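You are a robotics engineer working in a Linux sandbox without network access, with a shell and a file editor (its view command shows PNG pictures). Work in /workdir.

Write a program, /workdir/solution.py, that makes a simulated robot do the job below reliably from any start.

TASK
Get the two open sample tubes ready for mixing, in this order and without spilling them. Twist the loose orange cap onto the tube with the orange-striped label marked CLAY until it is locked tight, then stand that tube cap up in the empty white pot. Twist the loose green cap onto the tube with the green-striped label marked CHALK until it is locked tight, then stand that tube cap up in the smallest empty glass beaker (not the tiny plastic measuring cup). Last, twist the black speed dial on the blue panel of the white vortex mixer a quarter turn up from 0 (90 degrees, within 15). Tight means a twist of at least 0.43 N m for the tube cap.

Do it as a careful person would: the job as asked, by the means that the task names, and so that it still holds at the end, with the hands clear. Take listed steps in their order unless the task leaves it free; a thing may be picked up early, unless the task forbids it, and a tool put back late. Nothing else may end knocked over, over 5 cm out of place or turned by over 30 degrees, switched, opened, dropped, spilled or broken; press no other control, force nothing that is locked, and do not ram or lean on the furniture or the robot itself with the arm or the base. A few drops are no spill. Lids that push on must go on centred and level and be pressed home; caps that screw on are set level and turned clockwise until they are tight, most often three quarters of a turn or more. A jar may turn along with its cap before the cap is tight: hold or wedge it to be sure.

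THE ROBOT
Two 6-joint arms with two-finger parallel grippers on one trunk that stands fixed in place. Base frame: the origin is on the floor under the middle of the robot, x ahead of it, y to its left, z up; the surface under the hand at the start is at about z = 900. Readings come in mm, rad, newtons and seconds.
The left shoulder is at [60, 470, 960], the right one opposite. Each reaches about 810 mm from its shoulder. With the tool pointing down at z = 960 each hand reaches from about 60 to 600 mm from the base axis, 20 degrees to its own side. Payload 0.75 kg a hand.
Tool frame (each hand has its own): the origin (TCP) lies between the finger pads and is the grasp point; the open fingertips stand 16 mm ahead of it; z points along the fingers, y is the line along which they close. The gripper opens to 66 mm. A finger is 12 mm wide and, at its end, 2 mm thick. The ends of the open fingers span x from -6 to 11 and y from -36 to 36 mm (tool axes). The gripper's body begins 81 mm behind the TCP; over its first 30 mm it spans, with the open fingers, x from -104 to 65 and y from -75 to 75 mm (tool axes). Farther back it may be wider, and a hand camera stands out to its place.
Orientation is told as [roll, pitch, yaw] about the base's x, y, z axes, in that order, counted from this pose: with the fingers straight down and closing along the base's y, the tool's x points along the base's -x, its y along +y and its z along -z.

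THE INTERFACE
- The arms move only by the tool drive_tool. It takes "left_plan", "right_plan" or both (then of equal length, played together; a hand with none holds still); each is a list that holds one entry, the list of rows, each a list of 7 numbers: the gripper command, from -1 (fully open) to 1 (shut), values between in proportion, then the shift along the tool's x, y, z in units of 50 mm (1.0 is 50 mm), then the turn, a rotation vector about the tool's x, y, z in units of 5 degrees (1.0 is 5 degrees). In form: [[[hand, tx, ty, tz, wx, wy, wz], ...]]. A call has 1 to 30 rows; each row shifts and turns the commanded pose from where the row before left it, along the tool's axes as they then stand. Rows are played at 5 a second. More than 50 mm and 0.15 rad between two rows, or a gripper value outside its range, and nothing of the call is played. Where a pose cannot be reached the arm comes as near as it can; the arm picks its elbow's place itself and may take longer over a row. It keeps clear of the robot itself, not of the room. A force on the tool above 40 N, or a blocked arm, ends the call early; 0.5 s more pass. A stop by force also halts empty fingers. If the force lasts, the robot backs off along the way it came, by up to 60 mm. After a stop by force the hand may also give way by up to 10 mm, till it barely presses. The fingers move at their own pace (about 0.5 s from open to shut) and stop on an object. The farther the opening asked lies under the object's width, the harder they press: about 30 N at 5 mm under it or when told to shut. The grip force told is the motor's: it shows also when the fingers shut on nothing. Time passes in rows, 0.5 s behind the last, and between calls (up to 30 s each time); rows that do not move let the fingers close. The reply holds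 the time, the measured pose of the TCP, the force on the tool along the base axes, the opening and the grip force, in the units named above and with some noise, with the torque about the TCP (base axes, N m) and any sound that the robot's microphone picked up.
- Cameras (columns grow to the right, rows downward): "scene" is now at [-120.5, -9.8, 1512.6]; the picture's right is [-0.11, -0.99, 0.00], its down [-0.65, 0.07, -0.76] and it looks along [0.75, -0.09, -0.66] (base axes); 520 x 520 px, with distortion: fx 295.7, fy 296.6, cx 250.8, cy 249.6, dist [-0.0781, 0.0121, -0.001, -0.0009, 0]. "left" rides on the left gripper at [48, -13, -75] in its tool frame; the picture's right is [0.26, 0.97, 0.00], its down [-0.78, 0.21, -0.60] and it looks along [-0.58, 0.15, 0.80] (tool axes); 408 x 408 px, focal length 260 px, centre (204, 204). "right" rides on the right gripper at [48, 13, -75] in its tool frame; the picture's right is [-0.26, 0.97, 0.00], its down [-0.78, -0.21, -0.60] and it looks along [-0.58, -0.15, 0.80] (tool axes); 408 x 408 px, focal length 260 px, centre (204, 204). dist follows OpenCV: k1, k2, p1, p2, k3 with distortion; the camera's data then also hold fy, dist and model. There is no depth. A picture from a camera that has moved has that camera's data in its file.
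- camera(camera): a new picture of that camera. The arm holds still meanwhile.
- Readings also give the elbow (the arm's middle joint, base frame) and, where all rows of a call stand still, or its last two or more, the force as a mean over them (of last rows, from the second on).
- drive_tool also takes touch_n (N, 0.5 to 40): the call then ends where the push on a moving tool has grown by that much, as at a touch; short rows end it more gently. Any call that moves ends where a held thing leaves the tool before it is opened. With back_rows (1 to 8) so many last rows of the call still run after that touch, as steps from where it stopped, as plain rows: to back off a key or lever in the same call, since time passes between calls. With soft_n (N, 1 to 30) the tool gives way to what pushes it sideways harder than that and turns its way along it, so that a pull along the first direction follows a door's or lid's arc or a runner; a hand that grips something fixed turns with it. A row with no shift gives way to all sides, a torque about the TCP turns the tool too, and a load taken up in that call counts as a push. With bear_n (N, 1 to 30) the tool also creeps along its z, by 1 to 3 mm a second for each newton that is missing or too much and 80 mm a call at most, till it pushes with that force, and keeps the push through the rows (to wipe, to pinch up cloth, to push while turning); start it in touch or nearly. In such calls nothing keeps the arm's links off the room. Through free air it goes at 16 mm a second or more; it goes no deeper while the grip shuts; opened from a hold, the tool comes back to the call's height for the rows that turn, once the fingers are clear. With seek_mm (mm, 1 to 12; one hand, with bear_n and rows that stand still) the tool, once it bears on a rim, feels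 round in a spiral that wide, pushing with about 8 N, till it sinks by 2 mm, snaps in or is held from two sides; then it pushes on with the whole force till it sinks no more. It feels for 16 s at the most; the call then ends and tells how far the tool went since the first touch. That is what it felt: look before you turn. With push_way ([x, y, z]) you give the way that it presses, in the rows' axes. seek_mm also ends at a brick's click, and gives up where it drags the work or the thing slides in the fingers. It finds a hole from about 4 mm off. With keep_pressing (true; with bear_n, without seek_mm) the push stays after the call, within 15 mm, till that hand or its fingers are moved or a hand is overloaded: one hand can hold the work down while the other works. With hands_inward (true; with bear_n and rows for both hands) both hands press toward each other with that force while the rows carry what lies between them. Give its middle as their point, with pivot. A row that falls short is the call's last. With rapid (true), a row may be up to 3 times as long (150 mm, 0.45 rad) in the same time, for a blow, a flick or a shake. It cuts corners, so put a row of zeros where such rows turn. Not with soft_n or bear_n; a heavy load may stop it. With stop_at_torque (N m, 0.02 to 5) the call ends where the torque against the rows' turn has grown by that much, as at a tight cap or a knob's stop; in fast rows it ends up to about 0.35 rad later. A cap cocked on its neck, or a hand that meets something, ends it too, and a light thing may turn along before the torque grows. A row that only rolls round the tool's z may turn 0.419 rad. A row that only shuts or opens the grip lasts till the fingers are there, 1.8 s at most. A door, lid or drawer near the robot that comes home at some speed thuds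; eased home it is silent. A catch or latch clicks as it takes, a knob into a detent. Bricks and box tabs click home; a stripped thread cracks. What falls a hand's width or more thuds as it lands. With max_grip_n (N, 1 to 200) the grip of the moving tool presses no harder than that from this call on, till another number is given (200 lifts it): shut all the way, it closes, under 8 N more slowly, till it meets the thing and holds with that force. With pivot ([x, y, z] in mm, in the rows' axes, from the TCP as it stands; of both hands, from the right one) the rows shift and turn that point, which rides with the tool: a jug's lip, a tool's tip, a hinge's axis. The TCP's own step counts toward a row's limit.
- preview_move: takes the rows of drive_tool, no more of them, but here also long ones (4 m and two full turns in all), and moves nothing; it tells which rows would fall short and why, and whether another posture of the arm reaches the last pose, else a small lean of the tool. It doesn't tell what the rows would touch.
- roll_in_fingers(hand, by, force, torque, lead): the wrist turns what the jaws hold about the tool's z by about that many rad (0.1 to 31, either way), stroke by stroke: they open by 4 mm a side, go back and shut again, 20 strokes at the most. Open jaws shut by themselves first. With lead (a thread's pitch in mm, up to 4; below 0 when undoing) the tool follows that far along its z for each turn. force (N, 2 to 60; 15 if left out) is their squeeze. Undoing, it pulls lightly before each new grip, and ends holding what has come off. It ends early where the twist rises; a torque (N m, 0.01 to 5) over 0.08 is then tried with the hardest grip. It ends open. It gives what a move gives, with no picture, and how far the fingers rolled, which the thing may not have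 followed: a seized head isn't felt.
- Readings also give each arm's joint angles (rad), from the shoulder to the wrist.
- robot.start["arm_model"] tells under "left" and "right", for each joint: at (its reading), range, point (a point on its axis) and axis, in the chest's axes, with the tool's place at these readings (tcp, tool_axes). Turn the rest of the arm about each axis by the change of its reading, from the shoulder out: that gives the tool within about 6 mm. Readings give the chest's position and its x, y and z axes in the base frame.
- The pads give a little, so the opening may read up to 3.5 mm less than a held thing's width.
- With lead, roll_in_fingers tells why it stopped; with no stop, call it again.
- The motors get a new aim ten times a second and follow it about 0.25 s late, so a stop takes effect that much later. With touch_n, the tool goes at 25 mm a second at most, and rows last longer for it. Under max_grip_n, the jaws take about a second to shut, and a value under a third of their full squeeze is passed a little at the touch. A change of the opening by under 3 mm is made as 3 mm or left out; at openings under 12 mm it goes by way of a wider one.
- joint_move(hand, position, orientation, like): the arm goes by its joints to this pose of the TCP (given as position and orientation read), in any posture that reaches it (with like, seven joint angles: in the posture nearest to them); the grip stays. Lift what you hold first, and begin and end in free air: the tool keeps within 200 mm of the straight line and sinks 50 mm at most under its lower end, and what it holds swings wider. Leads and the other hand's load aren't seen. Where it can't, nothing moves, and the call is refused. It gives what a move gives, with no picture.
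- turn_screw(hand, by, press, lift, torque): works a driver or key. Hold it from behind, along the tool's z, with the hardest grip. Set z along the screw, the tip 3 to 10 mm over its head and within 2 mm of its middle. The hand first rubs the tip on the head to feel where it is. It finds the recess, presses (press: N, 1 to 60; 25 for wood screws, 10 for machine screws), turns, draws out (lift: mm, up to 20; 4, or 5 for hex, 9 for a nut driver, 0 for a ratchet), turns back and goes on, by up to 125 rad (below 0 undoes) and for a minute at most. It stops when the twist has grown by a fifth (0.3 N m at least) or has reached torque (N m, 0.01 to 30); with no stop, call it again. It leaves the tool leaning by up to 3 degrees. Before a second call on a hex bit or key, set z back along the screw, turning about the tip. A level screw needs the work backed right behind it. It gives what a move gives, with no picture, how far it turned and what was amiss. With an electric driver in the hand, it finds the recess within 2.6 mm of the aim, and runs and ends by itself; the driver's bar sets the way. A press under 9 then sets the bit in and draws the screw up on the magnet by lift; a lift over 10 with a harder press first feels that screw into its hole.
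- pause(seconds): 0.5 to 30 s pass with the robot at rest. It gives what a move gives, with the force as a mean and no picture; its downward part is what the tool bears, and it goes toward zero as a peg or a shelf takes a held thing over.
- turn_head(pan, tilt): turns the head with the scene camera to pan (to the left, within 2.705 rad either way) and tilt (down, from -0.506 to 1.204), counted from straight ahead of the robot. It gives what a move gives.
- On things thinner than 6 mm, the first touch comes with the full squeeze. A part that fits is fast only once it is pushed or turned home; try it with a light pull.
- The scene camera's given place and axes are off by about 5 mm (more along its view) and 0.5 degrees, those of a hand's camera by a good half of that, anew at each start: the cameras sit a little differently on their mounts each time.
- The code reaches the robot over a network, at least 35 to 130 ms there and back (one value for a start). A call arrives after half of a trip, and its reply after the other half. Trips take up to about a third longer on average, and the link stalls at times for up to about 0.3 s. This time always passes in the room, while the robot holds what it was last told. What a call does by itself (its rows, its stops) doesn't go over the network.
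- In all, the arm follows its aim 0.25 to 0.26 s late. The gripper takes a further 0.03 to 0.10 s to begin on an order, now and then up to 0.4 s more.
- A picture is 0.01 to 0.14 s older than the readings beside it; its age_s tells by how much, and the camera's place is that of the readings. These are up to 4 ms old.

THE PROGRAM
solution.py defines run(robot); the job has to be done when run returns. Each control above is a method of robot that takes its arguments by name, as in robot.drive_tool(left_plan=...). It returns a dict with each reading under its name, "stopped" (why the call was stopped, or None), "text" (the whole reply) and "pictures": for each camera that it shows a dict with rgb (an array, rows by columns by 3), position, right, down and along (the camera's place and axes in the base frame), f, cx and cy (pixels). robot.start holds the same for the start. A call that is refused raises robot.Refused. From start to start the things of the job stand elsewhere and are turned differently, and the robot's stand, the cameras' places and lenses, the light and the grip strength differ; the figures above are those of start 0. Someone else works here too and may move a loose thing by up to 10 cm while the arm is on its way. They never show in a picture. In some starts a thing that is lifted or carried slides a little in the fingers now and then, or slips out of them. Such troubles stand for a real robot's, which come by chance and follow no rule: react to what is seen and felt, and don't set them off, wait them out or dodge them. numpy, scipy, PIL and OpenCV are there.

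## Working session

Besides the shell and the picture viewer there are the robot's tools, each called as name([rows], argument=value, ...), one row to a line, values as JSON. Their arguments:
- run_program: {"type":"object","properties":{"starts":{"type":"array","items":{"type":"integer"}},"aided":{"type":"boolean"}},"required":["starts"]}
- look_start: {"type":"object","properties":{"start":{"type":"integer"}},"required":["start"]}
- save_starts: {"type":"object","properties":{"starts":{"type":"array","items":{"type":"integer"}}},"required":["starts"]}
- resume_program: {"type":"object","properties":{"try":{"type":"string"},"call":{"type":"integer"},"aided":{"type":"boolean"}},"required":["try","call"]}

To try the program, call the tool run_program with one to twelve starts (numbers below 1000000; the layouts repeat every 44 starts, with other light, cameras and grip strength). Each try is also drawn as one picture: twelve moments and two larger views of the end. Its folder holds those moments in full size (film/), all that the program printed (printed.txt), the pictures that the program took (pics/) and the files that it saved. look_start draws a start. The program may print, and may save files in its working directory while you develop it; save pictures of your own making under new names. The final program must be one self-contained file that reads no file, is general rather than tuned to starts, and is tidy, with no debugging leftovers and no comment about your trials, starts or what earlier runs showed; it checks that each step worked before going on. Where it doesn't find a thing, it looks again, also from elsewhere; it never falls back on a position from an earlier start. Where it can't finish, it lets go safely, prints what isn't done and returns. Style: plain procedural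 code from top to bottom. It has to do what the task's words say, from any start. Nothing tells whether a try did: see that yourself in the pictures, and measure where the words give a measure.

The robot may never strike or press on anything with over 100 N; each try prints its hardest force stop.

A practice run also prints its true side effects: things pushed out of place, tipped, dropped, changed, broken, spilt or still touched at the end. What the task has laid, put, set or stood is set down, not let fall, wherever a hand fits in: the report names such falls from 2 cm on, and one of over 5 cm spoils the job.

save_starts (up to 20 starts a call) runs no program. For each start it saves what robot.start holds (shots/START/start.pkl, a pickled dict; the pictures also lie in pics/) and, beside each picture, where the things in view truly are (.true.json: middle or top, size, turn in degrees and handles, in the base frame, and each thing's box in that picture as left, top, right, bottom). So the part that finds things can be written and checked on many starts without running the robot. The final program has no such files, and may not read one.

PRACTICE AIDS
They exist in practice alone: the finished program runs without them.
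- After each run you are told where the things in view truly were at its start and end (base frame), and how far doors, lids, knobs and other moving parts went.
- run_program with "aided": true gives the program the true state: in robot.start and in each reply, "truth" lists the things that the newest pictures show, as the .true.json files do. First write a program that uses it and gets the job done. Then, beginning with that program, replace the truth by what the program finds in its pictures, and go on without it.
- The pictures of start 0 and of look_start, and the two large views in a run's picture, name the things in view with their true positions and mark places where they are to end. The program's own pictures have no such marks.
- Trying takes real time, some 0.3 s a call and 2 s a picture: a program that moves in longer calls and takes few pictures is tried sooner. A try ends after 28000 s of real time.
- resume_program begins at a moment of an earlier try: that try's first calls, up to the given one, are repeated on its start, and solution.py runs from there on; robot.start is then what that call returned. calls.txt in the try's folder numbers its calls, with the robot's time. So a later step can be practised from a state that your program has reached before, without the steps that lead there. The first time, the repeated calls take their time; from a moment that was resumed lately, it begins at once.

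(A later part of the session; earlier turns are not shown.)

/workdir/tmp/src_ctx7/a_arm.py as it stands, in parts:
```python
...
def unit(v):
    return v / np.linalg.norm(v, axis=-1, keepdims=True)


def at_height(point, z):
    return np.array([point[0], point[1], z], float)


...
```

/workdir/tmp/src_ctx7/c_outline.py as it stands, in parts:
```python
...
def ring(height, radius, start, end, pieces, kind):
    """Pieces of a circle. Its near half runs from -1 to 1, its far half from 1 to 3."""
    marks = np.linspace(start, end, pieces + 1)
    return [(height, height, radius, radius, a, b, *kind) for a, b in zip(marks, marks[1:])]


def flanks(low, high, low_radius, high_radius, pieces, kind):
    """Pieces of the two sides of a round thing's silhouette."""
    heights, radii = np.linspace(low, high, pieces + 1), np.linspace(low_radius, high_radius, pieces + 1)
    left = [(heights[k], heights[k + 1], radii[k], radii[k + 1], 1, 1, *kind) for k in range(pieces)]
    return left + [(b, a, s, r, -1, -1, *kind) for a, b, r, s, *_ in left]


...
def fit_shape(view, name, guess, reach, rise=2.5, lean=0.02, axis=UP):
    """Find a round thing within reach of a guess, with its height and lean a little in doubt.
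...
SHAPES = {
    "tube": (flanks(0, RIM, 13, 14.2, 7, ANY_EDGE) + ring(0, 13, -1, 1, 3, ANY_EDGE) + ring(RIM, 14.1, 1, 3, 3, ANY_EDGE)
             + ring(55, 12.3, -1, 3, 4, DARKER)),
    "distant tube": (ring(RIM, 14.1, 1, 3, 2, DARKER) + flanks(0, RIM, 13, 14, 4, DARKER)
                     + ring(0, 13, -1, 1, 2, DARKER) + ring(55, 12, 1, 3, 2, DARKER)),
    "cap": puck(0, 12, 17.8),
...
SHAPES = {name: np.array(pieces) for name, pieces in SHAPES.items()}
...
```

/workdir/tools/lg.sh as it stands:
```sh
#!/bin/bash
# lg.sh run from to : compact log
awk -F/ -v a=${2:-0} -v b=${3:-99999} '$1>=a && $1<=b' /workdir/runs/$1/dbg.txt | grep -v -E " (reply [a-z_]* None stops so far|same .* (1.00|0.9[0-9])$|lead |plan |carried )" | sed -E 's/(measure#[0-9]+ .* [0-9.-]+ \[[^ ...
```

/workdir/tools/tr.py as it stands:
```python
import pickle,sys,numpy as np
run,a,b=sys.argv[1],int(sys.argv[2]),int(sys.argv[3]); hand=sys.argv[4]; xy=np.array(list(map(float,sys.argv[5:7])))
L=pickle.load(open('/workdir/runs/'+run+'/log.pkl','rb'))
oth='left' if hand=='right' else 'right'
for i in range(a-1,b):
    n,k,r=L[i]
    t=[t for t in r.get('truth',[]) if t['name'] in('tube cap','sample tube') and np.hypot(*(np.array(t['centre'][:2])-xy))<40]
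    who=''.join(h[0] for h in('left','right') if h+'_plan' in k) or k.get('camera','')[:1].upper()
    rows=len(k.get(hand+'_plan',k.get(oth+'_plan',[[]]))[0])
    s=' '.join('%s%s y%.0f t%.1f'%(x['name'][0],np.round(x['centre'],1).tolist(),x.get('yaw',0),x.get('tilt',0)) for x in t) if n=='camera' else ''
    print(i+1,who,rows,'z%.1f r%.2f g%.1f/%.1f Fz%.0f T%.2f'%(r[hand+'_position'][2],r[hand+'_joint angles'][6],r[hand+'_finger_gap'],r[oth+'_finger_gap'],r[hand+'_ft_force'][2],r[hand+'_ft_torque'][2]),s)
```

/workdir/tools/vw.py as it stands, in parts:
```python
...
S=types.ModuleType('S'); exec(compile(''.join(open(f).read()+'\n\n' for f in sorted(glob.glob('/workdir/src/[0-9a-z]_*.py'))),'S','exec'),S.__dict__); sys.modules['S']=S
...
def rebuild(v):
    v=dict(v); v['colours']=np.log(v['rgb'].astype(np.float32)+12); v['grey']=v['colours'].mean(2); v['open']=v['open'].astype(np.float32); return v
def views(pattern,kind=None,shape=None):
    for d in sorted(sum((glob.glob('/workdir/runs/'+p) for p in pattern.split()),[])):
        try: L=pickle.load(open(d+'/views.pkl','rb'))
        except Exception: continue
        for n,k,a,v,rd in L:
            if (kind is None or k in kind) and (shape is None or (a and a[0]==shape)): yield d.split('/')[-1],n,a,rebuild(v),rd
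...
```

```bash
cd /workdir; python3 tools/tr.py 041_start4437 255 350 right 442 -152 | awk '$2=="L"||$2=="R"||$2=="S"||$3>8'; W=150 tools/lg.sh 041_start4437 250 266; echo;  python3 tools/tr.py 041_start4430 195 355 left 443 183 | awk '$2=="L"||$2=="R"||$2=="S"||$3>8'; W=150 tools/lg.sh 041_start4430 190 229
```

```text
257 r 23 z1074.8 r-2.74 g34.5/24.6 Fz2 T-0.03 
252/454 measure#74 tube  0.50 [446.2,-149.,900.] [-0.015,-0.012]
255/458 grip CHALK tube 24.60
259/466 measure#75 rim  0.63 [446.,-151.6,900.] [-0.014,0.017]
259/466 measure#76 cap from below  0.71 [446.4,-148.3,1020.4] [0.002,-0.003]
260/468 steer [-1.9,-1.5,-4.3] [0.4,-0.1,7.6] [-1.7,-0.8,110.]
261/468 measure#77 rim  0.60 [446.1,-150.8,900.] [-0.015,0.008]
261/468 measure#78 cap from below  0.63 [444.8,-149.8,1017.7] [0.007,-0.007]
262/470 steer [-0.3,-0.1,-5.1] [0.5,-0.2,1.2] [-1.7,-0.9,110.]
263/470 measure#79 rim  0.65 [445.2,-151.5,899.9] [-0.004,0.013]
263/470 measure#80 cap from below  0.55 [444.6,-150.,1011.3] [-0.001,-0.01]
264/472 steer [0.1,-0.1,-4.2] [-0.3,-0.2,-2.7] [-1.5,-1.1,109.9]
265/481 run  2.84 0.06 -10.02 34.50

199 l 23 z1079.2 r2.74 g34.4/24.6 Fz-12 T-0.03 
190/355 measure#63 tube  0.60 [449.7,178.1,900.] [-0.023,0.002]
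193/363 measure#64 tube  0.61 [449.9,177.4,899.5] [-0.019,0.006]
197/368 grip CHALK tube 24.60
202/376 measure#65 rim  0.58 [448.7,178.7,899.9] [0.005,-0.007]
202/376 measure#66 cap from below  0.79 [449.8,174.2,1020.1] [0.012,0.007]
203/377 steer [-0.5,3.8,-4.] [-0.5,-1.6,5.7] [-0.7,0.6,109.9]
204/377 measure#67 rim  0.68 [449.4,178.9,899.9] [-0.002,-0.008]
204/377 measure#68 cap from below  0.79 [448.7,176.6,1015.8] [0.006,0.009]
205/379 steer [0.4,1.5,-3.2] [-0.,-0.2,2.5] [-0.8,0.7,109.9]
206/379 measure#69 rim  0.69 [448.8,179.,900.] [0.004,-0.008]
206/379 measure#70 cap from below  0.72 [449.,177.6,1012.6] [0.005,0.013]
207/381 steer [0.2,0.6,-5.5] [-0.1,0.9,-2.2] [-0.7,0.8,110.]
208/390 run  2.84 0.02 -6.05 34.40
219/401 grip green cap left 0.00
227/410 picture#71 
229/416 TROUBLE screw_on the left hand didn't get hold of the green capTraceback (most recent call last):
  File "/workdir/tools/tr.py", line 11, in <module>
    print(i+1,who,rows,'z%.1f r%.2f g%.1f/%.1f Fz%.0f T%.2f'%(r[hand+'_position'][2],r[hand+'_joint angles'][6],r[hand+'_finger_gap'],r[oth+'_finger_gap'],r[hand+'_ft_force'][2],r[hand+'_ft_torque'][2]),s)
                                                              ~^^^^^^^^^^^^^^^^^^
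KeyError: 'right_position'
Traceback (most recent call last):
  File "/workdir/tools/tr.py", line 11, in <module>
    print(i+1,who,rows,'z%.1f r%.2f g%.1f/%.1f Fz%.0f T%.2f'%(r[hand+'_position'][2],r[hand+'_joint angles'][6],r[hand+'_finger_gap'],r[oth+'_finger_gap'],r[hand+'_ft_force'][2],r[hand+'_ft_torque'][2]),s)
                                                              ~^^^^^^^^^^^^^^^^^^
KeyError: 'left_position'
```

```bash
cd /workdir; cat > tools/tr.py <<'E'
import pickle,sys,numpy as np
run,a,b=sys.argv[1],int(sys.argv[2]),int(sys.argv[3]); hand=sys.argv[4]; xy=np.array(list(map(float,sys.argv[5:7])))
L=pickle.load(open('/workdir/runs/'+run+'/log.pkl','rb'))
oth='left' if hand=='right' else 'right'
for i in range(a-1,b):
    n,k,r=L[i]
    if n=='camera':
        t=[t for t in r.get('truth',[]) if t['name'] in('tube cap','sample tube') and np.hypot(*(np.array(t['centre'][:2])-xy))<40]
        if t: print(i+1,k['camera'][0].upper(),' '.join('%s%s y%.0f t%.1f'%(x['name'][0],np.round(x['centre'],1).tolist(),x.get('yaw',0),x.get('tilt',0)) for x in t))
        continue
    who=''.join(h[0] for h in('left','right') if h+'_plan' in k)
    rows=len(k.get(hand+'_plan',k.get(oth+'_plan',[[]]))[0])
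    if 'bear_n' in k or len(sys.argv)>7: print(i+1,who,rows,'z%.1f r%.2f g%.1f/%.1f Fz%.0f T%.2f'%(r[hand+'_position'][2],r[hand+'_joint angles'][6],r[hand+'_finger_gap'],r[oth+'_finger_gap'],r[hand+'_ft_force'][2],r[hand+'_ft_torque'][2]))
E
python3 tools/tr.py 041_start4413 103 215 right 414 -163; echo; python3 tools/tr.py 041_start4437 262 375 right 442 -152; echo;  python3 tools/tr.py 041_start4430 205 375 left 443 183
```

```text
103 L s[430.0, -158.0, 955.0] y169 t0.0 t[432.0, -158.0, 1027.0] y51 t1.0
105 L s[430.0, -158.0, 955.0] y169 t0.0 t[431.0, -159.0, 1021.0] y51 t1.0
107 r 30 z1024.3 r2.83 g34.4/25.0 Fz-3 T0.07
124 r 25 z1024.0 r0.79 g34.2/21.8 Fz16 T0.09
130 r 25 z1023.2 r1.59 g34.2/22.5 Fz18 T0.12
136 r 25 z1022.8 r1.93 g34.2/22.5 Fz6 T-0.14
144 R s[433.0, -159.0, 955.0] y166 t0.0 t[433.0, -159.0, 1008.0] y-21 t0.0
150 S s[433.0, -159.0, 955.0] y166 t0.0 t[433.0, -159.0, 1008.0] y-21 t0.0
151 S s[433.0, -159.0, 955.0] y166 t0.0 t[433.0, -159.0, 1008.0] y-21 t0.0
153 R s[433.0, -159.0, 955.0] y166 t0.0 t[433.0, -159.0, 1008.0] y-21 t0.0
156 R s[433.0, -159.0, 955.0] y166 t0.0 t[433.0, -159.0, 1008.0] y-21 t0.0
175 r 25 z1022.1 r-1.97 g34.6/21.8 Fz19 T0.11
181 r 25 z1021.4 r-1.61 g34.9/21.8 Fz6 T0.04
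189 R s[434.0, -159.0, 955.0] y159 t0.0 t[434.0, -159.0, 1007.0] y-84 t0.0
196 S s[434.0, -159.0, 955.0] y159 t0.0 t[434.0, -159.0, 1007.0] y-84 t0.0
197 S s[434.0, -159.0, 955.0] y159 t0.0 t[434.0, -159.0, 1007.0] y-84 t0.0
200 R s[434.0, -159.0, 955.0] y159 t0.0 t[434.0, -159.0, 1007.0] y-84 t0.0
203 R s[434.0, -159.0, 955.0] y159 t0.0 t[434.0, -159.0, 1007.0] y-84 t0.0
207 R s[434.0, -159.0, 955.0] y159 t0.0 t[434.0, -159.0, 1007.0] y-84 t0.0
210 R s[434.0, -159.0, 955.0] y159 t0.0 t[434.0, -159.0, 1007.0] y-84 t0.0

263 L s[448.0, -149.0, 955.0] y25 t1.0 t[449.0, -150.0, 1020.0] y48 t0.0
265 r 30 z1020.1 r2.84 g34.5/24.6 Fz19 T0.05
278 r 25 z1019.0 r0.77 g34.2/21.6 Fz10 T0.09
284 r 25 z1018.3 r1.57 g34.2/21.9 Fz18 T0.09
290 r 25 z1018.0 r1.76 g34.2/21.9 Fz3 T-0.09
299 R s[447.0, -150.0, 955.0] y21 t0.0 t[447.0, -150.0, 1008.0] y-15 t0.0
305 S s[447.0, -150.0, 955.0] y21 t0.0 t[447.0, -150.0, 1008.0] y-15 t0.0
306 S s[447.0, -150.0, 955.0] y21 t0.0 t[447.0, -150.0, 1008.0] y-15 t0.0
308 R s[447.0, -150.0, 955.0] y21 t0.0 t[447.0, -150.0, 1008.0] y-15 t0.0
312 R s[447.0, -150.0, 955.0] y21 t0.0 t[447.0, -150.0, 1008.0] y-15 t0.0
330 r 25 z1019.6 r-1.96 g34.8/21.3 Fz26 T0.10
337 r 25 z1018.4 r-1.25 g34.8/21.6 Fz3 T0.03
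344 r 25 z1014.5 r-0.56 g34.8/21.9 Fz5 T-0.10
352 R s[451.0, -148.0, 955.0] y1 t0.0 t[451.0, -148.0, 1007.0] y-130 t0.0
358 S s[451.0, -148.0, 955.0] y1 t0.0 t[451.0, -148.0, 1007.0] y-130 t0.0
359 S s[451.0, -148.0, 955.0] y1 t0.0 t[451.0, -148.0, 1007.0] y-130 t0.0
362 R s[451.0, -148.0, 955.0] y1 t0.0 t[451.0, -148.0, 1007.0] y-130 t0.0
364 R s[451.0, -148.0, 955.0] y1 t0.0 t[451.0, -148.0, 1007.0] y-130 t0.0
368 R s[451.0, -148.0, 955.0] y1 t0.0 t[451.0, -148.0, 1007.0] y-130 t0.0
371 R s[451.0, -148.0, 955.0] y1 t0.0 t[451.0, -148.0, 1007.0] y-130 t0.0

206 R s[449.0, 176.0, 955.0] y115 t1.0 t[449.0, 177.0, 1023.0] y85 t1.0
208 l 30 z1029.3 r-2.84 g34.4/24.6 Fz2 T0.01
227 L s[450.0, 178.0, 955.0] y118 t0.0 t[450.0, 178.0, 1010.0] y125 t0.0
233 S s[450.0, 178.0, 955.0] y118 t0.0 t[450.0, 178.0, 1010.0] y125 t0.0
234 S s[450.0, 178.0, 955.0] y118 t0.0 t[450.0, 178.0, 1010.0] y125 t0.0
236 L s[450.0, 178.0, 955.0] y118 t0.0 t[450.0, 178.0, 1010.0] y125 t0.0
239 L s[450.0, 178.0, 955.0] y118 t0.0 t[450.0, 178.0, 1010.0] y125 t0.0
253 l 25 z1021.2 r1.97 g34.2/21.8 Fz24 T0.10
259 l 25 z1020.1 r1.17 g34.4/22.1 Fz13 T0.06
263 l 25 z1018.7 r0.37 g34.4/22.1 Fz15 T0.09
271 L s[450.0, 180.0, 955.0] y119 t0.0 t[450.0, 180.0, 1009.0] y-11 t0.0
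277 S s[450.0, 180.0, 955.0] y119 t0.0 t[450.0, 180.0, 1009.0] y-11 t0.0
278 S s[450.0, 180.0, 955.0] y119 t0.0 t[450.0, 180.0, 1009.0] y-11 t0.0
280 L s[450.0, 180.0, 955.0] y119 t0.0 t[450.0, 180.0, 1009.0] y-11 t0.0
283 L s[450.0, 180.0, 955.0] y119 t0.0 t[450.0, 180.0, 1009.0] y-11 t0.0
301 l 25 z1020.0 r1.95 g34.2/21.6 Fz21 T0.11
305 l 25 z1018.7 r1.15 g34.4/21.8 Fz15 T0.08
313 l 25 z1017.3 r0.38 g34.2/22.4 Fz13 T0.46
321 L s[452.0, 182.0, 955.0] y118 t0.0 t[452.0, 182.0, 1007.0] y-147 t0.0
327 S s[452.0, 182.0, 955.0] y118 t0.0 t[452.0, 182.0, 1007.0] y-147 t0.0
328 S s[452.0, 182.0, 955.0] y118 t0.0 t[452.0, 182.0, 1007.0] y-147 t0.0
330 L s[452.0, 182.0, 955.0] y118 t0.0 t[452.0, 182.0, 1007.0] y-147 t0.0
333 L s[452.0, 182.0, 955.0] y118 t0.0 t[452.0, 182.0, 1007.0] y-147 t0.0
349 l 25 z1020.8 r2.30 g34.4/20.7 Fz5 T0.04
357 L s[450.0, 180.0, 955.0] y101 t0.0 t[450.0, 180.0, 1007.0] y-171 t0.0
363 S s[450.0, 180.0, 955.0] y101 t0.0 t[450.0, 180.0, 1007.0] y-171 t0.0
364 S s[450.0, 180.0, 955.0] y101 t0.0 t[450.0, 180.0, 1007.0] y-171 t0.0
367 L s[450.0, 180.0, 955.0] y101 t0.0 t[450.0, 180.0, 1007.0] y-171 t0.0
369 L s[450.0, 180.0, 955.0] y101 t0.0 t[450.0, 180.0, 1007.0] y-171 t0.0
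```

```bash
cd /workdir; python3 tools/tr.py 041_start4430 205 221 left 443 183 all; python3 tools/tr.py 041_start4413 106 137 right 414 -163 all;  python3 tools/tr.py 041_start4443 233 252 left 427 178 all
```

```text
205 l 1 z1038.3 r2.75 g34.4/24.6 Fz8 T0.01
206 R s[449.0, 176.0, 955.0] y115 t1.0 t[449.0, 177.0, 1023.0] y85 t1.0
207 l 1 z1033.6 r2.75 g34.4/24.6 Fz8 T0.06
208 l 30 z1029.3 r-2.84 g34.4/24.6 Fz2 T0.01
209 r 1 z1027.7 r-2.85 g34.4/39.8 Fz0 T0.02
210 r 1 z1027.5 r-2.85 g34.4/39.8 Fz0 T0.05
211 r 1 z1027.4 r-2.85 g34.4/39.8 Fz-0 T0.04
212 r 1 z1027.3 r-2.85 g34.4/22.4 Fz-0 T0.00
213 r 1 z1027.1 r-2.85 g34.4/22.4 Fz-0 T0.05
214 l 1 z1031.0 r-2.85 g34.4/22.4 Fz-8 T0.04
215 l 1 z1031.1 r-2.85 g54.3/22.4 Fz2 T-0.03
216 l 1 z1038.6 r-2.85 g54.3/22.4 Fz-9 T0.04
217 l 8 z1039.4 r-0.01 g54.3/22.4 Fz-3 T-0.01
218 l 1 z1032.5 r0.01 g54.3/22.4 Fz6 T-0.03
219 l 1 z1033.4 r0.01 g0.0/22.4 Fz14 T0.05
220 l 1 z1033.3 r0.01 g0.0/22.4 Fz-7 T-0.02
221 l 1 z1033.8 r0.01 g58.0/22.4 Fz-3 T0.06
106 r 1 z1031.8 r-2.75 g34.4/25.0 Fz6 T0.01
107 r 30 z1024.3 r2.83 g34.4/25.0 Fz-3 T0.07
108 l 1 z1024.3 r2.84 g34.4/39.9 Fz-0 T0.05
109 l 1 z1024.3 r2.84 g34.4/39.9 Fz0 T-0.02
110 l 1 z1024.3 r2.84 g34.4/39.9 Fz-1 T0.05
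111 l 1 z1024.3 r2.84 g34.4/22.1 Fz-0 T0.05
112 l 1 z1024.2 r2.84 g34.4/22.1 Fz-1 T-0.02
113 r 1 z1024.4 r2.84 g34.4/21.8 Fz-11 T0.03
114 r 1 z1027.2 r2.84 g54.6/21.8 Fz-7 T-0.01
115 r 1 z1035.7 r2.84 g54.6/21.8 Fz-8 T-0.04
116 r 1 z1033.0 r2.84 g54.6/21.8 Fz-5 T-0.05
117 r 8 z1032.0 r0.02 g54.6/21.8 Fz-3 T0.01
118 r 1 z1019.9 r-0.01 g54.6/21.8 Fz6 T-0.04
119 r 1 z1026.2 r-0.01 g54.6/21.8 Fz-0 T0.04
120 r 1 z1027.5 r0.01 g54.6/21.8 Fz-8 T0.02
121 r 1 z1022.1 r-0.01 g54.6/21.8 Fz6 T-0.03
122 r 1 z1025.0 r-0.00 g54.6/21.8 Fz-8 T0.03
123 r 1 z1025.4 r0.00 g34.2/21.8 Fz-3 T0.06
124 r 25 z1024.0 r0.79 g34.2/21.8 Fz16 T0.09
125 l 1 z1024.0 r0.80 g34.2/39.9 Fz16 T0.02
126 l 1 z1024.0 r0.80 g34.2/39.9 Fz16 T0.02
127 l 1 z1024.1 r0.80 g34.2/39.9 Fz12 T0.00
128 l 1 z1024.1 r0.80 g34.2/22.5 Fz12 T0.06
129 l 1 z1024.1 r0.80 g34.2/22.5 Fz14 T0.01
130 r 25 z1023.2 r1.59 g34.2/22.5 Fz18 T0.12
131 l 1 z1023.1 r1.59 g34.2/39.5 Fz18 T0.05
132 l 1 z1023.1 r1.59 g34.2/39.5 Fz18 T0.08
133 l 1 z1023.1 r1.59 g34.2/39.5 Fz17 T0.04
134 l 1 z1023.2 r1.59 g34.2/22.7 Fz18 T0.02
135 l 1 z1023.1 r1.59 g34.2/22.7 Fz18 T0.01
136 r 25 z1022.8 r1.93 g34.2/22.5 Fz6 T-0.14
137 r 1 z1023.4 r1.93 g34.2/22.5 Fz-6 T-0.08
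233 l 1 z1027.1 r2.74 g34.2/24.5 Fz-10 T0.04
234 l 30 z1019.5 r-2.35 g34.2/24.5 Fz-5 T-0.46
235 r 1 z1019.6 r-2.31 g34.2/40.2 Fz-3 T-0.03
236 r 1 z1019.6 r-2.31 g34.2/40.2 Fz-2 T-0.04
237 r 1 z1019.7 r-2.31 g34.2/40.2 Fz-2 T-0.04
238 r 1 z1019.7 r-2.31 g34.2/21.5 Fz-3 T0.00
239 r 1 z1019.7 r-2.31 g34.2/21.5 Fz-3 T0.03
240 l 1 z1022.3 r-2.31 g34.2/21.5 Fz-6 T0.04
241 l 1 z1022.2 r-2.31 g54.2/21.5 Fz2 T0.00
242 l 1 z1036.8 r-2.31 g54.2/21.5 Fz-9 T0.03
243 l 1 z1030.8 r-2.31 g54.2/21.5 Fz-9 T0.00
244 l 6 z1030.4 r-0.01 g54.2/21.5 Fz-6 T-0.02
245 l 1 z1020.3 r0.01 g54.2/21.5 Fz7 T-0.07
246 l 1 z1021.0 r0.01 g54.2/21.5 Fz-3 T0.03
247 l 1 z1026.0 r-0.00 g54.2/21.5 Fz-9 T0.09
248 l 1 z1024.3 r-0.01 g54.2/21.5 Fz7 T0.02
249 l 1 z1021.4 r-0.01 g54.2/21.5 Fz8 T0.05
250 l 1 z1020.1 r-0.01 g34.5/21.5 Fz14 T0.01
251 l 25 z1019.0 r-0.75 g34.2/19.8 Fz4 T0.00
252 l 1 z1019.8 r-0.75 g34.2/19.8 Fz-15 T0.03
```

```bash
cd /workdir; cat tools/vw.py | head -30; cat > tools/capz.py <<'E'
from vw import *
S.note=lambda *a:None
for run in sorted(glob.glob('/workdir/runs/'+sys.argv[1]+'_*')):
    L=pickle.load(open(run+'/log.pkl','rb')); r=run.split('/')[-1]
    cnt={int(l.split('#')[1].split()[0]):int(l.split('/')[0]) for l in open(run+'/dbg.txt') if 'measure#' in l}
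    res=[]
    rims={n:a for _,n,a,v,rd in views(r,('measure',),'rim')}
    for _,n,a,v,rd in views(r,('measure',),'cap from below'):
        guess=a[4]
        tr=[t for t in L[cnt[n]-1][2]['truth'] if t['name']=='tube cap' and np.hypot(*(t['centre'][:2]-guess[:2]))<30]
        if not tr: continue
        sc,f,ax=S.fit_shape(v,'cap from below',guess,8,rise=4)
        sc2,f2,ax2=S.fit_shape(v,'rim',rims[n-1][4],4,rise=4)
        res.append('%.0f:%+.1f,%+.1f/%+.1f'%(guess[2]-1010,f[2]-guess[2],f2[2]-900,tr[0]['centre'][2]-6-guess[2]))
    print(r[-4:],' '.join(res))
E
cd tools; OMP_NUM_THREADS=1 OPENBLAS_NUM_THREADS=1 python3 capz.py 041
```

```text
import sys,pickle,glob,cv2,numpy as np,time
sys.path.insert(0,'/workdir'); sys.path.insert(0,'/workdir/dev')
import importlib.util,subprocess,types
S=types.ModuleType('S'); exec(compile(''.join(open(f).read()+'\n\n' for f in sorted(glob.glob('/workdir/src/[0-9a-z]_*.py'))),'S','exec'),S.__dict__); sys.modules['S']=S
np.set_printoptions(precision=1,suppress=True,linewidth=180)
def rebuild(v):
    v=dict(v); v['colours']=np.log(v['rgb'].astype(np.float32)+12); v['grey']=v['colours'].mean(2); v['open']=v['open'].astype(np.float32); return v
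def views(pattern,kind=None,shape=None):
    for d in sorted(sum((glob.glob('/workdir/runs/'+p) for p in pattern.split()),[])):
        try: L=pickle.load(open(d+'/views.pkl','rb'))
        except Exception: continue
        for n,k,a,v,rd in L:
            if (kind is None or k in kind) and (shape is None or (a and a[0]==shape)): yield d.split('/')[-1],n,a,rebuild(v),rd
def draw(v,shape=None,foot=None,tip=None,text='',axis=None):
    im=v['rgb'][...,::-1].copy()
    if shape is not None:
        f,ax=S.apparent(v,np.r_[foot,tip][None],S.UP if axis is None else axis)
        for p in S.outline(v,S.SHAPES[shape] if isinstance(shape,str) else shape,f,ax).reshape(-1,2):
            if 0<=p[0]<407 and 0<=p[1]<407: im[int(round(p[1])),int(round(p[0]))]=(255,0,255)
    cv2.putText(im,text,(3,12),0,.45,(0,0,255),1); return im
def grid(ims,cols,out='/workdir/tmp/a.png',scale=1):
    ims=[cv2.resize(i,None,fx=scale,fy=scale,interpolation=cv2.INTER_CUBIC if scale>1 else cv2.INTER_AREA) for i in ims]
    while len(ims)%cols: ims.append(ims[0]*0)
    cv2.imwrite(out,np.vstack([np.hstack(ims[i:i+cols]) for i in range(0,len(ims),cols)]))
4413 10:+2.4,-1.5/+3.2 8:+3.3,+2.7/+3.0 3:+3.1,+2.5/+2.4 11:+0.9,-1.3/+0.6 7:+2.1,-1.2/+0.4 4:+0.8,+3.5/+1.1
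4415 10:-2.7,-0.3/+0.7 6:-0.6,+0.6/+0.8 3:-1.4,+0.1/+0.1 11:+2.0,-1.6/-0.2 10:+1.2,-1.1/-1.1 4:+1.2,-0.3/-0.2 13:+2.4,-0.9/-0.1 11:+0.7,-1.4/-0.8 1:+0.7,-0.4/-0.8
4419 10:+1.0,+1.8/-0.3 6:+0.6,+3.4/+0.4 4:-0.1,+3.9/+0.4 10:-2.0,+3.5/-1.2 6:-0.4,+3.2/-1.2 2:-1.3,-2.9/-1.3 11:-0.2,-0.7/-1.2 5:+0.8,+3.4/-1.1 4:+0.5,+3.3/-1.3 12:-0.5,+2.9/-1.2 3:-0.2,-1.1/-1.3 4:+0.3,-0.8/-1.6 11:+0.2,+2.7/-1.5 7:-0.4,+1.1/-2.2 2:-0.8,-3.7/-1.6
4426 10:+3.0,+1.2/+1.3 6:+1.0,+3.2/+1.2 5:+2.1,+1.9/+0.4 11:+0.6,-0.7/+0.6 6:+1.1,+3.3/+1.2 2:+0.6,+2.0/+1.7
4427 12:-0.4,-3.4/-0.1 6:-1.5,-2.6/-1.5 2:-1.2,-2.1/-0.4 12:+0.2,-0.8/-0.9 6:+1.2,+1.9/-0.5 4:+1.4,+2.1/-1.3
4428 11:+2.7,+1.7/-0.7 8:+1.0,+1.8/-0.2 2:-0.3,+0.7/-0.1 12:-0.2,+1.9/+0.0 9:-0.5,+1.6/-0.5 3:-0.7,+2.0/-0.3
4430 11:-0.7,-0.8/+0.5 8:-0.7,-0.9/+0.1 3:+0.5,-1.2/+0.3 10:+2.2,-0.8/+4.0 6:+2.1,-0.9/+4.3 2:+3.1,-0.5/+4.5
4437 13:-0.8,+1.1/+0.2 6:-0.9,-0.7/-0.5 2:-1.4,+1.1/+0.0 10:+1.0,-0.7/+2.7 8:+3.0,-0.8/+2.4 1:+3.9,-0.7/+2.8
4439 13:-1.2,+1.3/+0.0 5:+0.6,-1.0/+0.6 4:+1.0,+3.8/+0.3 11:-0.1,+0.4/+1.0 7:+1.3,-0.5/+1.3 3:+1.2,+2.6/+1.5
4440 12:+0.1,-1.0/+0.4 6:+1.1,-0.7/-0.2 3:+1.0,-0.4/+0.6 12:+1.3,-1.2/-0.2 5:+1.6,+4.7/-0.5 2:+0.5,-0.5/+0.0
4441 10:+0.4,-0.4/+1.7 6:-0.4,-2.3/+1.6 4:+0.2,-1.3/+1.1 10:-1.1,-2.3/+0.2 6:-1.2,-0.6/+0.6 2:-1.2,-2.7/-0.0
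4443 10:+0.5,+6.4/-0.1 9:+2.4,+1.8/-0.3 2:+2.5,+6.3/+0.4 12:-0.3,+0.4/+0.6 7:+0.3,+0.9/+0.2 3:+1.8,+0.2/+0.5
```

```bash
cd /workdir; cat > tools/rel.py <<'E'
import pickle,sys,glob,numpy as np
for run in sorted(sum((glob.glob('/workdir/runs/'+p+'_*') for p in sys.argv[1:]),[])):
    L=pickle.load(open(run+'/log.pkl','rb'))
    lines=open(run+'/dbg.txt').read().split('\n')
    def rel(i,xy):
        r=L[i][2]
        if L[i][0]!='camera': return None
        t={t['name']:t for t in r.get('truth',[]) if t['name'] in('tube cap','sample tube') and np.hypot(*(np.array(t['centre'][:2])-xy))<25}
        return (t['tube cap']['yaw'],t['sample tube']['yaw'],t['tube cap']['centre'][2]) if len(t)==2 else None
    for k,l in enumerate(lines):
        if ' run ' in l:
            n=int(l.split('/')[0]); cb=[x for x in lines[:k] if 'cap from below' in x][-1]
            m=int(cb.split('/')[0]); xy=np.array(eval(cb.split(' [')[1].split(']')[0])[:2])
            tr=[t for t in L[m-1][2]['truth'] if t['name']=='tube cap' and t['centre'][2]>1010][0]; xy=np.array(tr['centre'][:2])
            a=rel(m-1,xy); b=next((x for x in (rel(i,xy) for i in range(n,min(n+60,len(L)))) if x),None)
            tl=next((x for x in lines[k+1:] if ' tight ' in x),'')
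            f=lambda s:' '.join([w for w in s.split(' ')[2:] if w.replace('.','').replace('-','').isdigit()][:4])
            if a and b: print(run[-4:],'turn %.1f'%(((a[0]-a[1])-(b[0]-b[1]))%360),'tube %.0f'%((a[1]-b[1]+180)%360-180),'|',f(l),'|',f(tl))
E
python3 tools/rel.py 041 039
```

```text
2205 turn 271.0 tube 8 | 27 1.87 -0.40 -9.33 | 15 2.13 -0.08 34.30
2205 turn 281.0 tube 38 | 27 1.99 -0.33 -8.83 | 18 2.34 -0.27 34.30
2232 turn 269.0 tube 30 | 27 1.89 -0.39 -8.71 | 15 2.18 -0.05 34.60
2232 turn 288.0 tube 5 | 28 2.00 -0.38 -10.77 | 18 2.36 -0.16 34.30
2235 turn 274.0 tube 3 | 27 1.92 -0.43 -9.08 | 12 2.07 -0.18 34.50
2235 turn 275.0 tube 18 | 27 1.84 -0.31 -8.70 | 23 2.38 0.16 34.60
2237 turn 271.0 tube 9 | 27 1.93 -0.42 -9.45 | 13 2.15 0.09 34.30
2237 turn 284.0 tube 16 | 28 2.02 -0.39 -8.41 | 20 2.50 -0.03 34.30
2241 turn 272.0 tube 5 | 27 1.90 -0.37 -9.14 | 13 2.09 -0.13 34.50
2241 turn 288.0 tube 68 | 26 1.95 -0.33 -10.71 | 15 2.23 0.08 34.60
2254 turn 260.0 tube -3 | 26 1.71 -0.49 -8.72 | 9 1.75 0.07 34.70
2254 turn 283.0 tube 20 | 27 1.94 -0.44 -9.04 | 23 2.49 -0.10 34.40
2275 turn 261.0 tube 16 | 26 1.72 -0.31 -8.20 | 18 2.10 -0.11 34.60
2275 turn 292.0 tube 0 | 28 2.14 -0.42 -9.68 | 14 2.36 -0.20 34.60
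2283 turn 283.0 tube -4 | 28 2.07 -0.34 -8.77 | 9 2.11 0.09 34.20
2283 turn 269.0 tube 20 | 26 1.77 -0.34 -10.43 | 28 2.56 -0.12 33.90
4413 turn 69.0 tube 3 | 2.83 0.08 -10.15 34.40 | 0.79 0.12 34.20 21.80
4413 turn 289.0 tube 12 | 28 2.04 -0.29 -9.70 | 20 2.49 -0.17 34.20
4415 turn 266.0 tube 6 | 27 1.85 -0.34 -9.45 | 11 2.02 0.07 34.20
4415 turn 270.0 tube 6 | 27 1.81 -0.48 -8.60 | 15 2.10 -0.02 34.20
4419 turn 265.0 tube 2 | 27 1.81 -0.61 -9.29 | 11 1.95 0.05 34.50
4419 turn 269.0 tube 8 | 26 1.73 -0.35 -7.80 | 17 2.09 -0.30 34.20
4426 turn 260.0 tube 2 | 26 1.74 -0.52 -10.07 | 10 1.83 0.10 34.30
4426 turn 290.0 tube 0 | 28 2.08 -0.42 -10.29 | 14 2.32 0.00 34.70
4427 turn 267.0 tube 15 | 27 1.84 -0.51 -9.09 | 16 2.17 0.11 33.90
4427 turn 264.0 tube 6 | 26 1.78 -0.38 -8.05 | 15 2.09 -0.05 34.30
4428 turn 268.0 tube 1 | 27 1.86 -0.50 -8.89 | 10 1.96 0.06 34.30
4428 turn 270.0 tube 24 | 26 1.73 -0.43 -9.44 | 24 2.39 0.00 34.30
4430 turn 266.0 tube -1 | 27 1.82 -0.37 -9.37 | 8 1.88 0.04 34.40
4430 turn 323.0 tube -3 | 2.84 0.02 -6.05 34.40 | -1.97 0.08 34.20 21.80
4437 turn 271.0 tube 8 | 27 1.92 -0.39 -9.15 | 13 2.15 0.03 34.50
4437 turn 59.0 tube 4 | 2.84 0.06 -10.02 34.50 | 0.77 0.10 34.20 21.60
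4439 turn 270.0 tube 3 | 27 1.91 -0.52 -8.67 | 10 2.03 0.05 34.40
4439 turn 292.0 tube 9 | 28 2.12 -0.48 -10.29 | 17 2.52 0.02 34.20
4440 turn 276.0 tube -4 | 27 1.96 -0.52 -9.37 | 8 1.99 -0.03 34.60
4440 turn 283.0 tube 5 | 27 1.97 -0.44 -8.97 | 16 2.28 -0.34 34.60
4441 turn 262.0 tube 15 | 26 1.77 -0.34 -9.97 | 16 2.11 -0.04 34.20
4441 turn 278.0 tube 11 | 27 1.88 -0.40 -8.54 | 19 2.30 -0.18 34.70
4443 turn 260.0 tube 4 | 26 1.69 -0.32 -9.34 | 13 1.90 0.03 34.20
4443 turn 303.0 tube 25 | 29 2.35 -0.47 -10.02 | 25 0.75 0.00 34.20
```

```bash
cd /workdir; W=150 tools/lg.sh 041_start4441 140 215; grep -h entered runs/041*/dbg.txt | awk '{print $3}' | tr '\n' ' '; grep -h " down " runs/041*/dbg.txt | awk '{print $3}' | tr '\n' ' '
```

```text
141/269 STEP stand_in (CLAY tube pot)
143/269 survey#53 green[341.,124.] pot[558.,14.] dial[579.,218.] CLAY [404.,-202.] CHALK[349.,46.] beake[662.,-65.]
143/269 stances None ((right -0.55 0.47 3.14) 106 (right -0.20 0.47 3.14))
146/278 measure#54 pot  0.82 [560.1,13.,901.7] [0.004,0.005]
148/280 measure#55 pot  0.81 [560.4,13.5,902.] [0.01,0.009]
152/286 measure#56 capped tube  0.74 [400.3,-201.7,900.3] [0.001,-0.002]
154/289 measure#57 capped tube  0.92 [400.5,-201.7,900.4] [0.005,0.001]
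160/295 grip CLAY tube right 33.70
165/302 measure#58 rim of pot  0.93 [561.9,15.3,900.] [-0.01,-0.013]
167/305 entered [0.,-0.1,-25.6]
175/316 down [0.152,0.225,-0.362]
177/318 TROUBLE stand_in the CLAY tube doesn't go into the pot
180/327 STEP stand_in (CLAY tube pot)
182/327 survey#59 green[341.,124.] pot[562.,15.] dial[579.,218.] CLAY [401.,-202.] CHALK[349.,46.] beake[662.,-65.]
182/327 stances None ((right -0.55 0.47 3.14) 106 (right -0.20 0.47 3.14))
185/335 measure#60 pot  0.83 [560.2,13.2,901.6] [0.002,0.007]
187/337 measure#61 pot  0.72 [560.7,12.8,902.2] [-0.,0.017]
191/344 measure#62 capped tube  0.75 [401.2,-201.9,900.4] [-0.001,-0.001]
193/346 measure#63 capped tube  0.91 [401.7,-202.,900.2] [0.001,0.001]
196/350 grip CLAY tube right 33.50
201/357 measure#64 rim of pot  0.93 [562.6,14.,900.] [-0.018,-0.008]
203/360 entered [0.7,-0.4,-33.8]
207/365 down [1.4,0.7,-1.1]
210/367 standing 0.79
213/376 STEP screw_on (CHALK tube green cap)
215/376 survey#65 green[341.,124.] pot[563.,14.] dial[579.,218.] CLAY [561.,13.] CHALK[349.,46.] beake[662.,-65.]
215/376 stances (CHALK tube (left 0.30 0.90 3.14) [425.,150.,900.]) ((right 0.00 0.08 0.00) (left 0.00 1.57 0.00))
[1.1,0.,-33.5] [-0.3,-0.7,-29.9] [-1.2,0.7,-32.2] [-0.6,0.2,-32.6] [0.9,-0.3,-31.4] [-0.6,-0.8,-33.] [-0.8,-0.7,-32.3] [0.3,-0.7,-32.8] [-0.,-0.8,-32.6] [-0.8,-1.,-30.8] [-0.3,0.1,-30.3] [-0.,0.4,-32.] [0.6,-0.2,-31.] [-0.1,0.8,-33.] [-0.,-1.,-31.4] [0.5,0.4,-31.9] [-0.1,0.3,-34.2] [-0.6,1.2,-33.2] [1.1,-0.9,-31.] [-0.,-1.2,-33.] [0.,-0.1,-25.6] [0.7,-0.4,-33.8] [1.3,0.9,-28.8] [-0.4,0.8,-32.7] [0.1,0.3,-32.3] [-0.1,1.6,1.3] [1.2,-0.2,0.5] [0.288,-0.861,0.058] [0.4,1.,0.3] [-0.176,-0.066,-0.155] [1.7,-2.,-0.9] [0.441,-0.516,-0.042] [1.,0.3,-0.9] [0.556,0.194,-0.842] [0.918,-0.706,-0.389] [0.3,-0.5,2.5] [0.857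,0.888,-0.352] [0.76,0.712,0.527] [0.414,-0.755,-0.704] [0.6,1.,-0.5] [-0.1,1.1,1.2] [0.7,-1.7,-0.5] [-0.049,-0.922,-0.632] [-0.005,-0.702,-0.856] [0.,1.5,-1.6] [0.274,0.356,0.159] [0.841,-0.177,0.109] [0.699,-0.031,0.048] [0.235,0.007,0.554] [0.61,0.379,-0.378] [1.5,-0.8,-0.1] [2.5,-0.7,-0.3] [0.566,0.053,0.526] [1.6,1.8,-0.7] [-0.432,0.953,-0.119] [0.227,0.682,0.569] [1.4,1.5,-1.] [0.9,-1.3,-1.4] [0.2,1.4,1.5] [1.4,0.5,0.1] [1.7,-0.8,-0.9] [0.2,0.6,-1.3] [0.186,0.094,-0.205] [0.6,1.2,-0.7] [0.088,0.366,0.245] [-0.448,0.504,-0.312] [0.7,1.3,1.3] [0.152,0.225,-0.362] [1.4,0.7,-1.1] [1.3,-0.5,1.] [-0.379,-0.498,-0.638] [0.5,-0.6,4.5] [-0.011,-0.184,0.685] [-0.2,-2.,-0.8] [0.097,-0.419,-0.195] 
```

```bash
cd /workdir; for d in runs/041_*; do awk '/ steer /{s++; if(s%3==0){split($4,a,","); printf "| %s ", a[3]}} / slide /{split($3,a,","); printf "%s ", a[3]} / run /{printf "R "}' $d/dbg.txt | tr -d ']'; echo; done
```

```text
| -2.5 R | -2.9 R 
| -0.382 -1.2 -3. R | 0.8 0.842 0.72 0.74 0.687 0.74 0.74 0.468 | 0.719 0.9 0.8 0.754 0.5 0.8 0.717 -4.3 R 
| -4.6 R | 1.8 2. 1.5 1.7 1.8 1.7 1.5 1.4 | 1.7 1.7 1.6 1.5 1.6 1.3 1.3 1.3 | 1.9 1.7 1.5 1.9 1.7 1.7 -1.2 -1.7 | 1.5 1.4 1.6 1.4 1.5 1.5 1.5 -4.6 R 
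| -3.7 R | -4.1 R 
| -2.7 R | 0.919 0.921 0.902 0.8 0.9 0.9 0.956 -5.3 R 
| -3.8 R | 0.552 0.5 0.4 -0.1 -0.067 -5.7 R 
| -3.3 R | -2.2 R 
| -2.3 R | -2.7 R 
| 0.171 0.298 -1.7 -3.8 R | -2. -2.5 R 
| 0.214 -4. R | -1.1 -3. R 
| -4.4 R | -0.176 -0.444 -1.4 -4.5 R 
| -3.1 R | -0.3 -2.5 R 
```

```bash
cd /workdir; cat > tools/steer.py <<'E'
from vw import *
S.note=lambda *a:None
rows=[]
for run in sorted(sum((glob.glob('/workdir/runs/'+p+'_*') for p in sys.argv[1:]),[])):
    L=pickle.load(open(run+'/log.pkl','rb')); r=run.split('/')[-1]
    cnt={int(l.split('#')[1].split()[0]):int(l.split('/')[0]) for l in open(run+'/dbg.txt') if 'measure#' in l}
    rims={n:a for _,n,a,v,rd in views(r,('measure',),'rim')}
    for _,n,a,v,rd in views(r,('measure',),'cap from below'):
        guess=a[4]
        T=L[cnt[n]-1][2]['truth']
        cap=[t for t in T if t['name']=='tube cap' and np.hypot(*(t['centre'][:2]-guess[:2]))<30]
        tube=[t for t in T if t['name']=='sample tube' and np.hypot(*(t['centre'][:2]-guess[:2]))<30]
        if not cap or not tube: continue
        ra=rims[n-1]
        rows.append(dict(run=r,n=n,v={k:x for k,x in v.items() if k not in('colours','grey')},guess=guess,rimguess=ra[4],edge=a[2],eaxis=a[3],rim=ra[2]+110*ra[3],cap=cap[0],tube=tube[0]))
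pickle.dump(rows,open('/workdir/tmp/steer.pkl','wb'))
print(len(rows)); print(rows[0]['cap'],rows[0]['tube'])
import itertools
for (r,k),g in itertools.groupby(rows,key=lambda x:(x['run'],tuple(np.round(x['rimguess'][:2])))):
    g=list(g); out=[]
    for x in g:
        f=S.unit(S.at_height(x['guess']-x['v']['place'],0)); s=np.cross(S.UP,f)
        e=(x['edge']-x['rim'])-(np.array(x['cap']['centre'])-x['tube']['centre'])
        out.append([e@f,e@s,x['cap']['centre'][2]-6-x['guess'][2],x['tube'].get('tilt',0)])
    out=np.array(out); print(r[-4:],len(g),'err fwd,side,dz,tilt',out.mean(0),'sd',out.std(0)[:2])
E
cd tools; OMP_NUM_THREADS=1 OPENBLAS_NUM_THREADS=1 python3 steer.py 041 039
```

```text
153
{'name': 'tube cap', 'centre': [424.0, -147.0, 1028.0], 'size': [36.0, 36.0, 12.0], 'yaw': 14.0, 'tilt': 1, 'foot_top_z': [1021.0, 1034.0]} {'name': 'sample tube', 'centre': [426.0, -146.0, 955.0], 'size': [30.0, 28.0, 110.0], 'yaw': 25.0, 'tilt': 0, 'foot_top_z': [900.0, 1010.0]}
2205 3 err fwd,side,dz,tilt [-0.  -0.1  0.9  0. ] sd [0.3 0.1]
2205 3 err fwd,side,dz,tilt [ 0.2  0.1 -0.6  0. ] sd [0.2 0.4]
2232 3 err fwd,side,dz,tilt [ 0.9  1.2 -0.1  2. ] sd [0.3 0.1]
2232 3 err fwd,side,dz,tilt [-1.6 -0.3  2.2  0. ] sd [0.4 0.3]
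2235 3 err fwd,side,dz,tilt [ 0.3 -0.2  0.4  0.7] sd [0.3 0.5]
2235 6 err fwd,side,dz,tilt [0.9 1.1 0.3 1. ] sd [0.2 0.3]
2237 12 err fwd,side,dz,tilt [ 4.  -0.2 -5.4  0.1] sd [0.5 0.7]
2237 3 err fwd,side,dz,tilt [-1.   0.1  0.3  1. ] sd [0.3 0.4]
2237 3 err fwd,side,dz,tilt [ 1.5  0.3 -0.5  0. ] sd [0.  0.2]
2241 3 err fwd,side,dz,tilt [ 0.2 -0.2  0.4  0. ] sd [0.2 0.2]
2241 3 err fwd,side,dz,tilt [ 0.4 -0.1  2.2  1. ] sd [0.2 0.3]
2254 6 err fwd,side,dz,tilt [ 1.8 -0.9 -0.1  1. ] sd [1.4 0.5]
2254 6 err fwd,side,dz,tilt [ 0.7 -0.2  0.   1. ] sd [0.5 0.4]
2275 3 err fwd,side,dz,tilt [ 1.2  0.2 -0.5  1. ] sd [0.1 0.1]
2275 3 err fwd,side,dz,tilt [0.2 0.4 0.2 0.3] sd [0.3 0.3]
2283 3 err fwd,side,dz,tilt [ 0.6 -0.2 -0.2  0. ] sd [0.2 0.6]
2283 3 err fwd,side,dz,tilt [ 0.  -0.3  1.5  1. ] sd [0.1 0.3]
4413 3 err fwd,side,dz,tilt [-1.1  0.   2.9  0. ] sd [0.3 0.1]
4413 3 err fwd,side,dz,tilt [0.3 0.8 0.7 1. ] sd [0.1 0.1]
4415 3 err fwd,side,dz,tilt [ 0.  -0.4  0.5  0. ] sd [0.1 0.2]
4415 6 err fwd,side,dz,tilt [ 1.1  0.4 -0.5  0.5] sd [0.4 0.5]
4419 3 err fwd,side,dz,tilt [ 0.6 -0.4  0.1  0. ] sd [0.5 0.2]
4419 12 err fwd,side,dz,tilt [ 1.4  0.  -1.4  0.2] sd [0.4 0.6]
4426 3 err fwd,side,dz,tilt [ 0.7 -0.2  0.9  0. ] sd [0.2 0.6]
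4426 3 err fwd,side,dz,tilt [0.1 0.  1.1 1. ] sd [0.3 0.2]
4427 3 err fwd,side,dz,tilt [ 0.4 -0.2 -0.7  0. ] sd [0.2 0.5]
4427 3 err fwd,side,dz,tilt [ 1.5 -0.2 -0.9  0. ] sd [0.5 0.2]
4428 3 err fwd,side,dz,tilt [ 1.6 -0.  -0.3  1. ] sd [0.2 0.3]
4428 3 err fwd,side,dz,tilt [ 1.4  0.3 -0.3  1. ] sd [0.1 0.1]
4430 3 err fwd,side,dz,tilt [0.1 0.2 0.3 0.3] sd [0.2 0.5]
4430 3 err fwd,side,dz,tilt [-1.2 -0.5  4.3  1. ] sd [0.2 0.3]
4437 3 err fwd,side,dz,tilt [ 0.6 -0.  -0.1  0. ] sd [0.1 0.5]
4437 3 err fwd,side,dz,tilt [-1.3 -0.1  2.6  1. ] sd [0.2 0.2]
4439 3 err fwd,side,dz,tilt [ 1.  -0.9  0.3  1. ] sd [0.2 0.5]
4439 3 err fwd,side,dz,tilt [0.6 0.5 1.3 1. ] sd [0.5 0.2]
4440 3 err fwd,side,dz,tilt [1.4 0.1 0.3 1. ] sd [0.2 0.5]
4440 3 err fwd,side,dz,tilt [ 0.6 -1.  -0.2  0. ] sd [0.1 0.1]
4441 3 err fwd,side,dz,tilt [-0.4  0.1  1.4  1. ] sd [0.3 0.2]
4441 3 err fwd,side,dz,tilt [0.1 0.7 0.3 1. ] sd [0.3 0.2]
4443 3 err fwd,side,dz,tilt [0.4 0.  0.  0. ] sd [0.6 0.4]
4443 3 err fwd,side,dz,tilt [ 0.2 -0.8  0.4  1. ] sd [0.4 0.5]
```

```bash
cd /workdir; cat > tools/steer2.py <<'E'
from vw import *
import itertools
from multiprocessing import Pool
S.note=lambda *a:None
rows=[x for x in pickle.load(open('/workdir/tmp/steer.pkl','rb')) if not (x['run'].endswith('2237') and x['cap']['centre'][2]-6-x['guess'][2]<-4)]
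groups=[list(g)[:3] for _,g in itertools.groupby(rows,key=lambda x:(x['run'],tuple(np.round(x['rimguess'][:2]))))]
def shape(ri,ro,h0,top=12):
    return np.array(S.ring(h0,ri,-1,1,8,S.BRIGHTER)+S.flanks(h0,h0+top,ro,ro,2,S.ANY_EDGE)+S.ring(h0,ro,-1,1,6,S.ANY_EDGE)+S.ring(h0+top,ro,-1,1,6,S.ANY_EDGE))
def test(p):
    ri,ro,h0,rise=p
    S.SHAPES['t']=shape(ri,ro,h0); res=[]
    for g in groups:
        o=[]
        for x in g[1:]:
            v=rebuild(x['v']); sc,e,_=S.fit_shape(v,'t',x['guess'],6,rise=rise)
            f=S.unit(S.at_height(x['guess']-v['place'],0))
            dz=x['cap']['centre'][2]-6-x['guess'][2]
            o.append([((e-x['rim'])-(np.array(x['cap']['centre'])-x['tube']['centre']))@f,dz,e[2]-x['guess'][2]-dz,sc])
        res.append(np.mean(o,0))
    res=np.array(res); k=np.polyfit(res[:,1],res[:,0],1)
    return '%s fwd %.2f sd %.2f max %.1f | slope %.2f icpt %.2f resid %.2f | z err %.2f sd %.2f | score %.2f min %.2f'%(p,res[:,0].mean(),res[:,0].std(),abs(res[:,0]-res[:,0].mean()).max(),*k,(res[:,0]-np.polyval(k,res[:,1])).std(),res[:,2].mean(),res[:,2].std(),res[:,3].mean(),res[:,3].min())
if __name__=='__main__':
    for r in Pool(2).imap(test,eval(sys.argv[1])): print(r,flush=True)
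E
cd tools; time OMP_NUM_THREADS=1 OPENBLAS_NUM_THREADS=1 python3 steer2.py "[(15,17.8,0,.3),(15,17.8,0,1.5),(15,17.8,0,3),(14.5,17.8,0,.3),(14.5,17.8,0,2),(15,17.8,-1,.3),(15,17.8,-1,2),(15,18,-0.5,2),(14.6,17.6,0,2),(15.4,18,0,2)]"
```

```text
numpy/_core/fromnumeric.py:3860: RuntimeWarning: Mean of empty slice.
  return _methods._mean(a, axis=axis, dtype=dtype,
numpy/_core/_methods.py:144: RuntimeWarning: invalid value encountered in scalar divide
  ret = ret.dtype.type(ret / rcount)
numpy/_core/fromnumeric.py:3860: RuntimeWarning: Mean of empty slice.
  return _methods._mean(a, axis=axis, dtype=dtype,
numpy/_core/_methods.py:144: RuntimeWarning: invalid value encountered in scalar divide
  ret = ret.dtype.type(ret / rcount)
multiprocessing.pool.RemoteTraceback: 
"""
Traceback (most recent call last):
  File "/workdir/tools/steer2.py", line 20, in test
    res=np.array(res); k=np.polyfit(res[:,1],res[:,0],1)
ValueError: setting an array element with a sequence. The requested array has an inhomogeneous shape after 1 dimensions. The detected shape was (41,) + inhomogeneous part.
"""

The above exception was the direct cause of the following exception:

Traceback (most recent call last):
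  File "/workdir/tools/steer2.py", line 23, in <module>
    for r in Pool(2).imap(test,eval(sys.argv[1])): print(r,flush=True)
             ~~~~~~~~~~~~^^^^^^^^^^^^^^^^^^^^^^^^
ValueError: setting an array element with a sequence. The requested array has an inhomogeneous shape after 1 dimensions. The detected shape was (41,) + inhomogeneous part.

real	0m53.961s
user	1m34.534s
sys	0m5.629s
```

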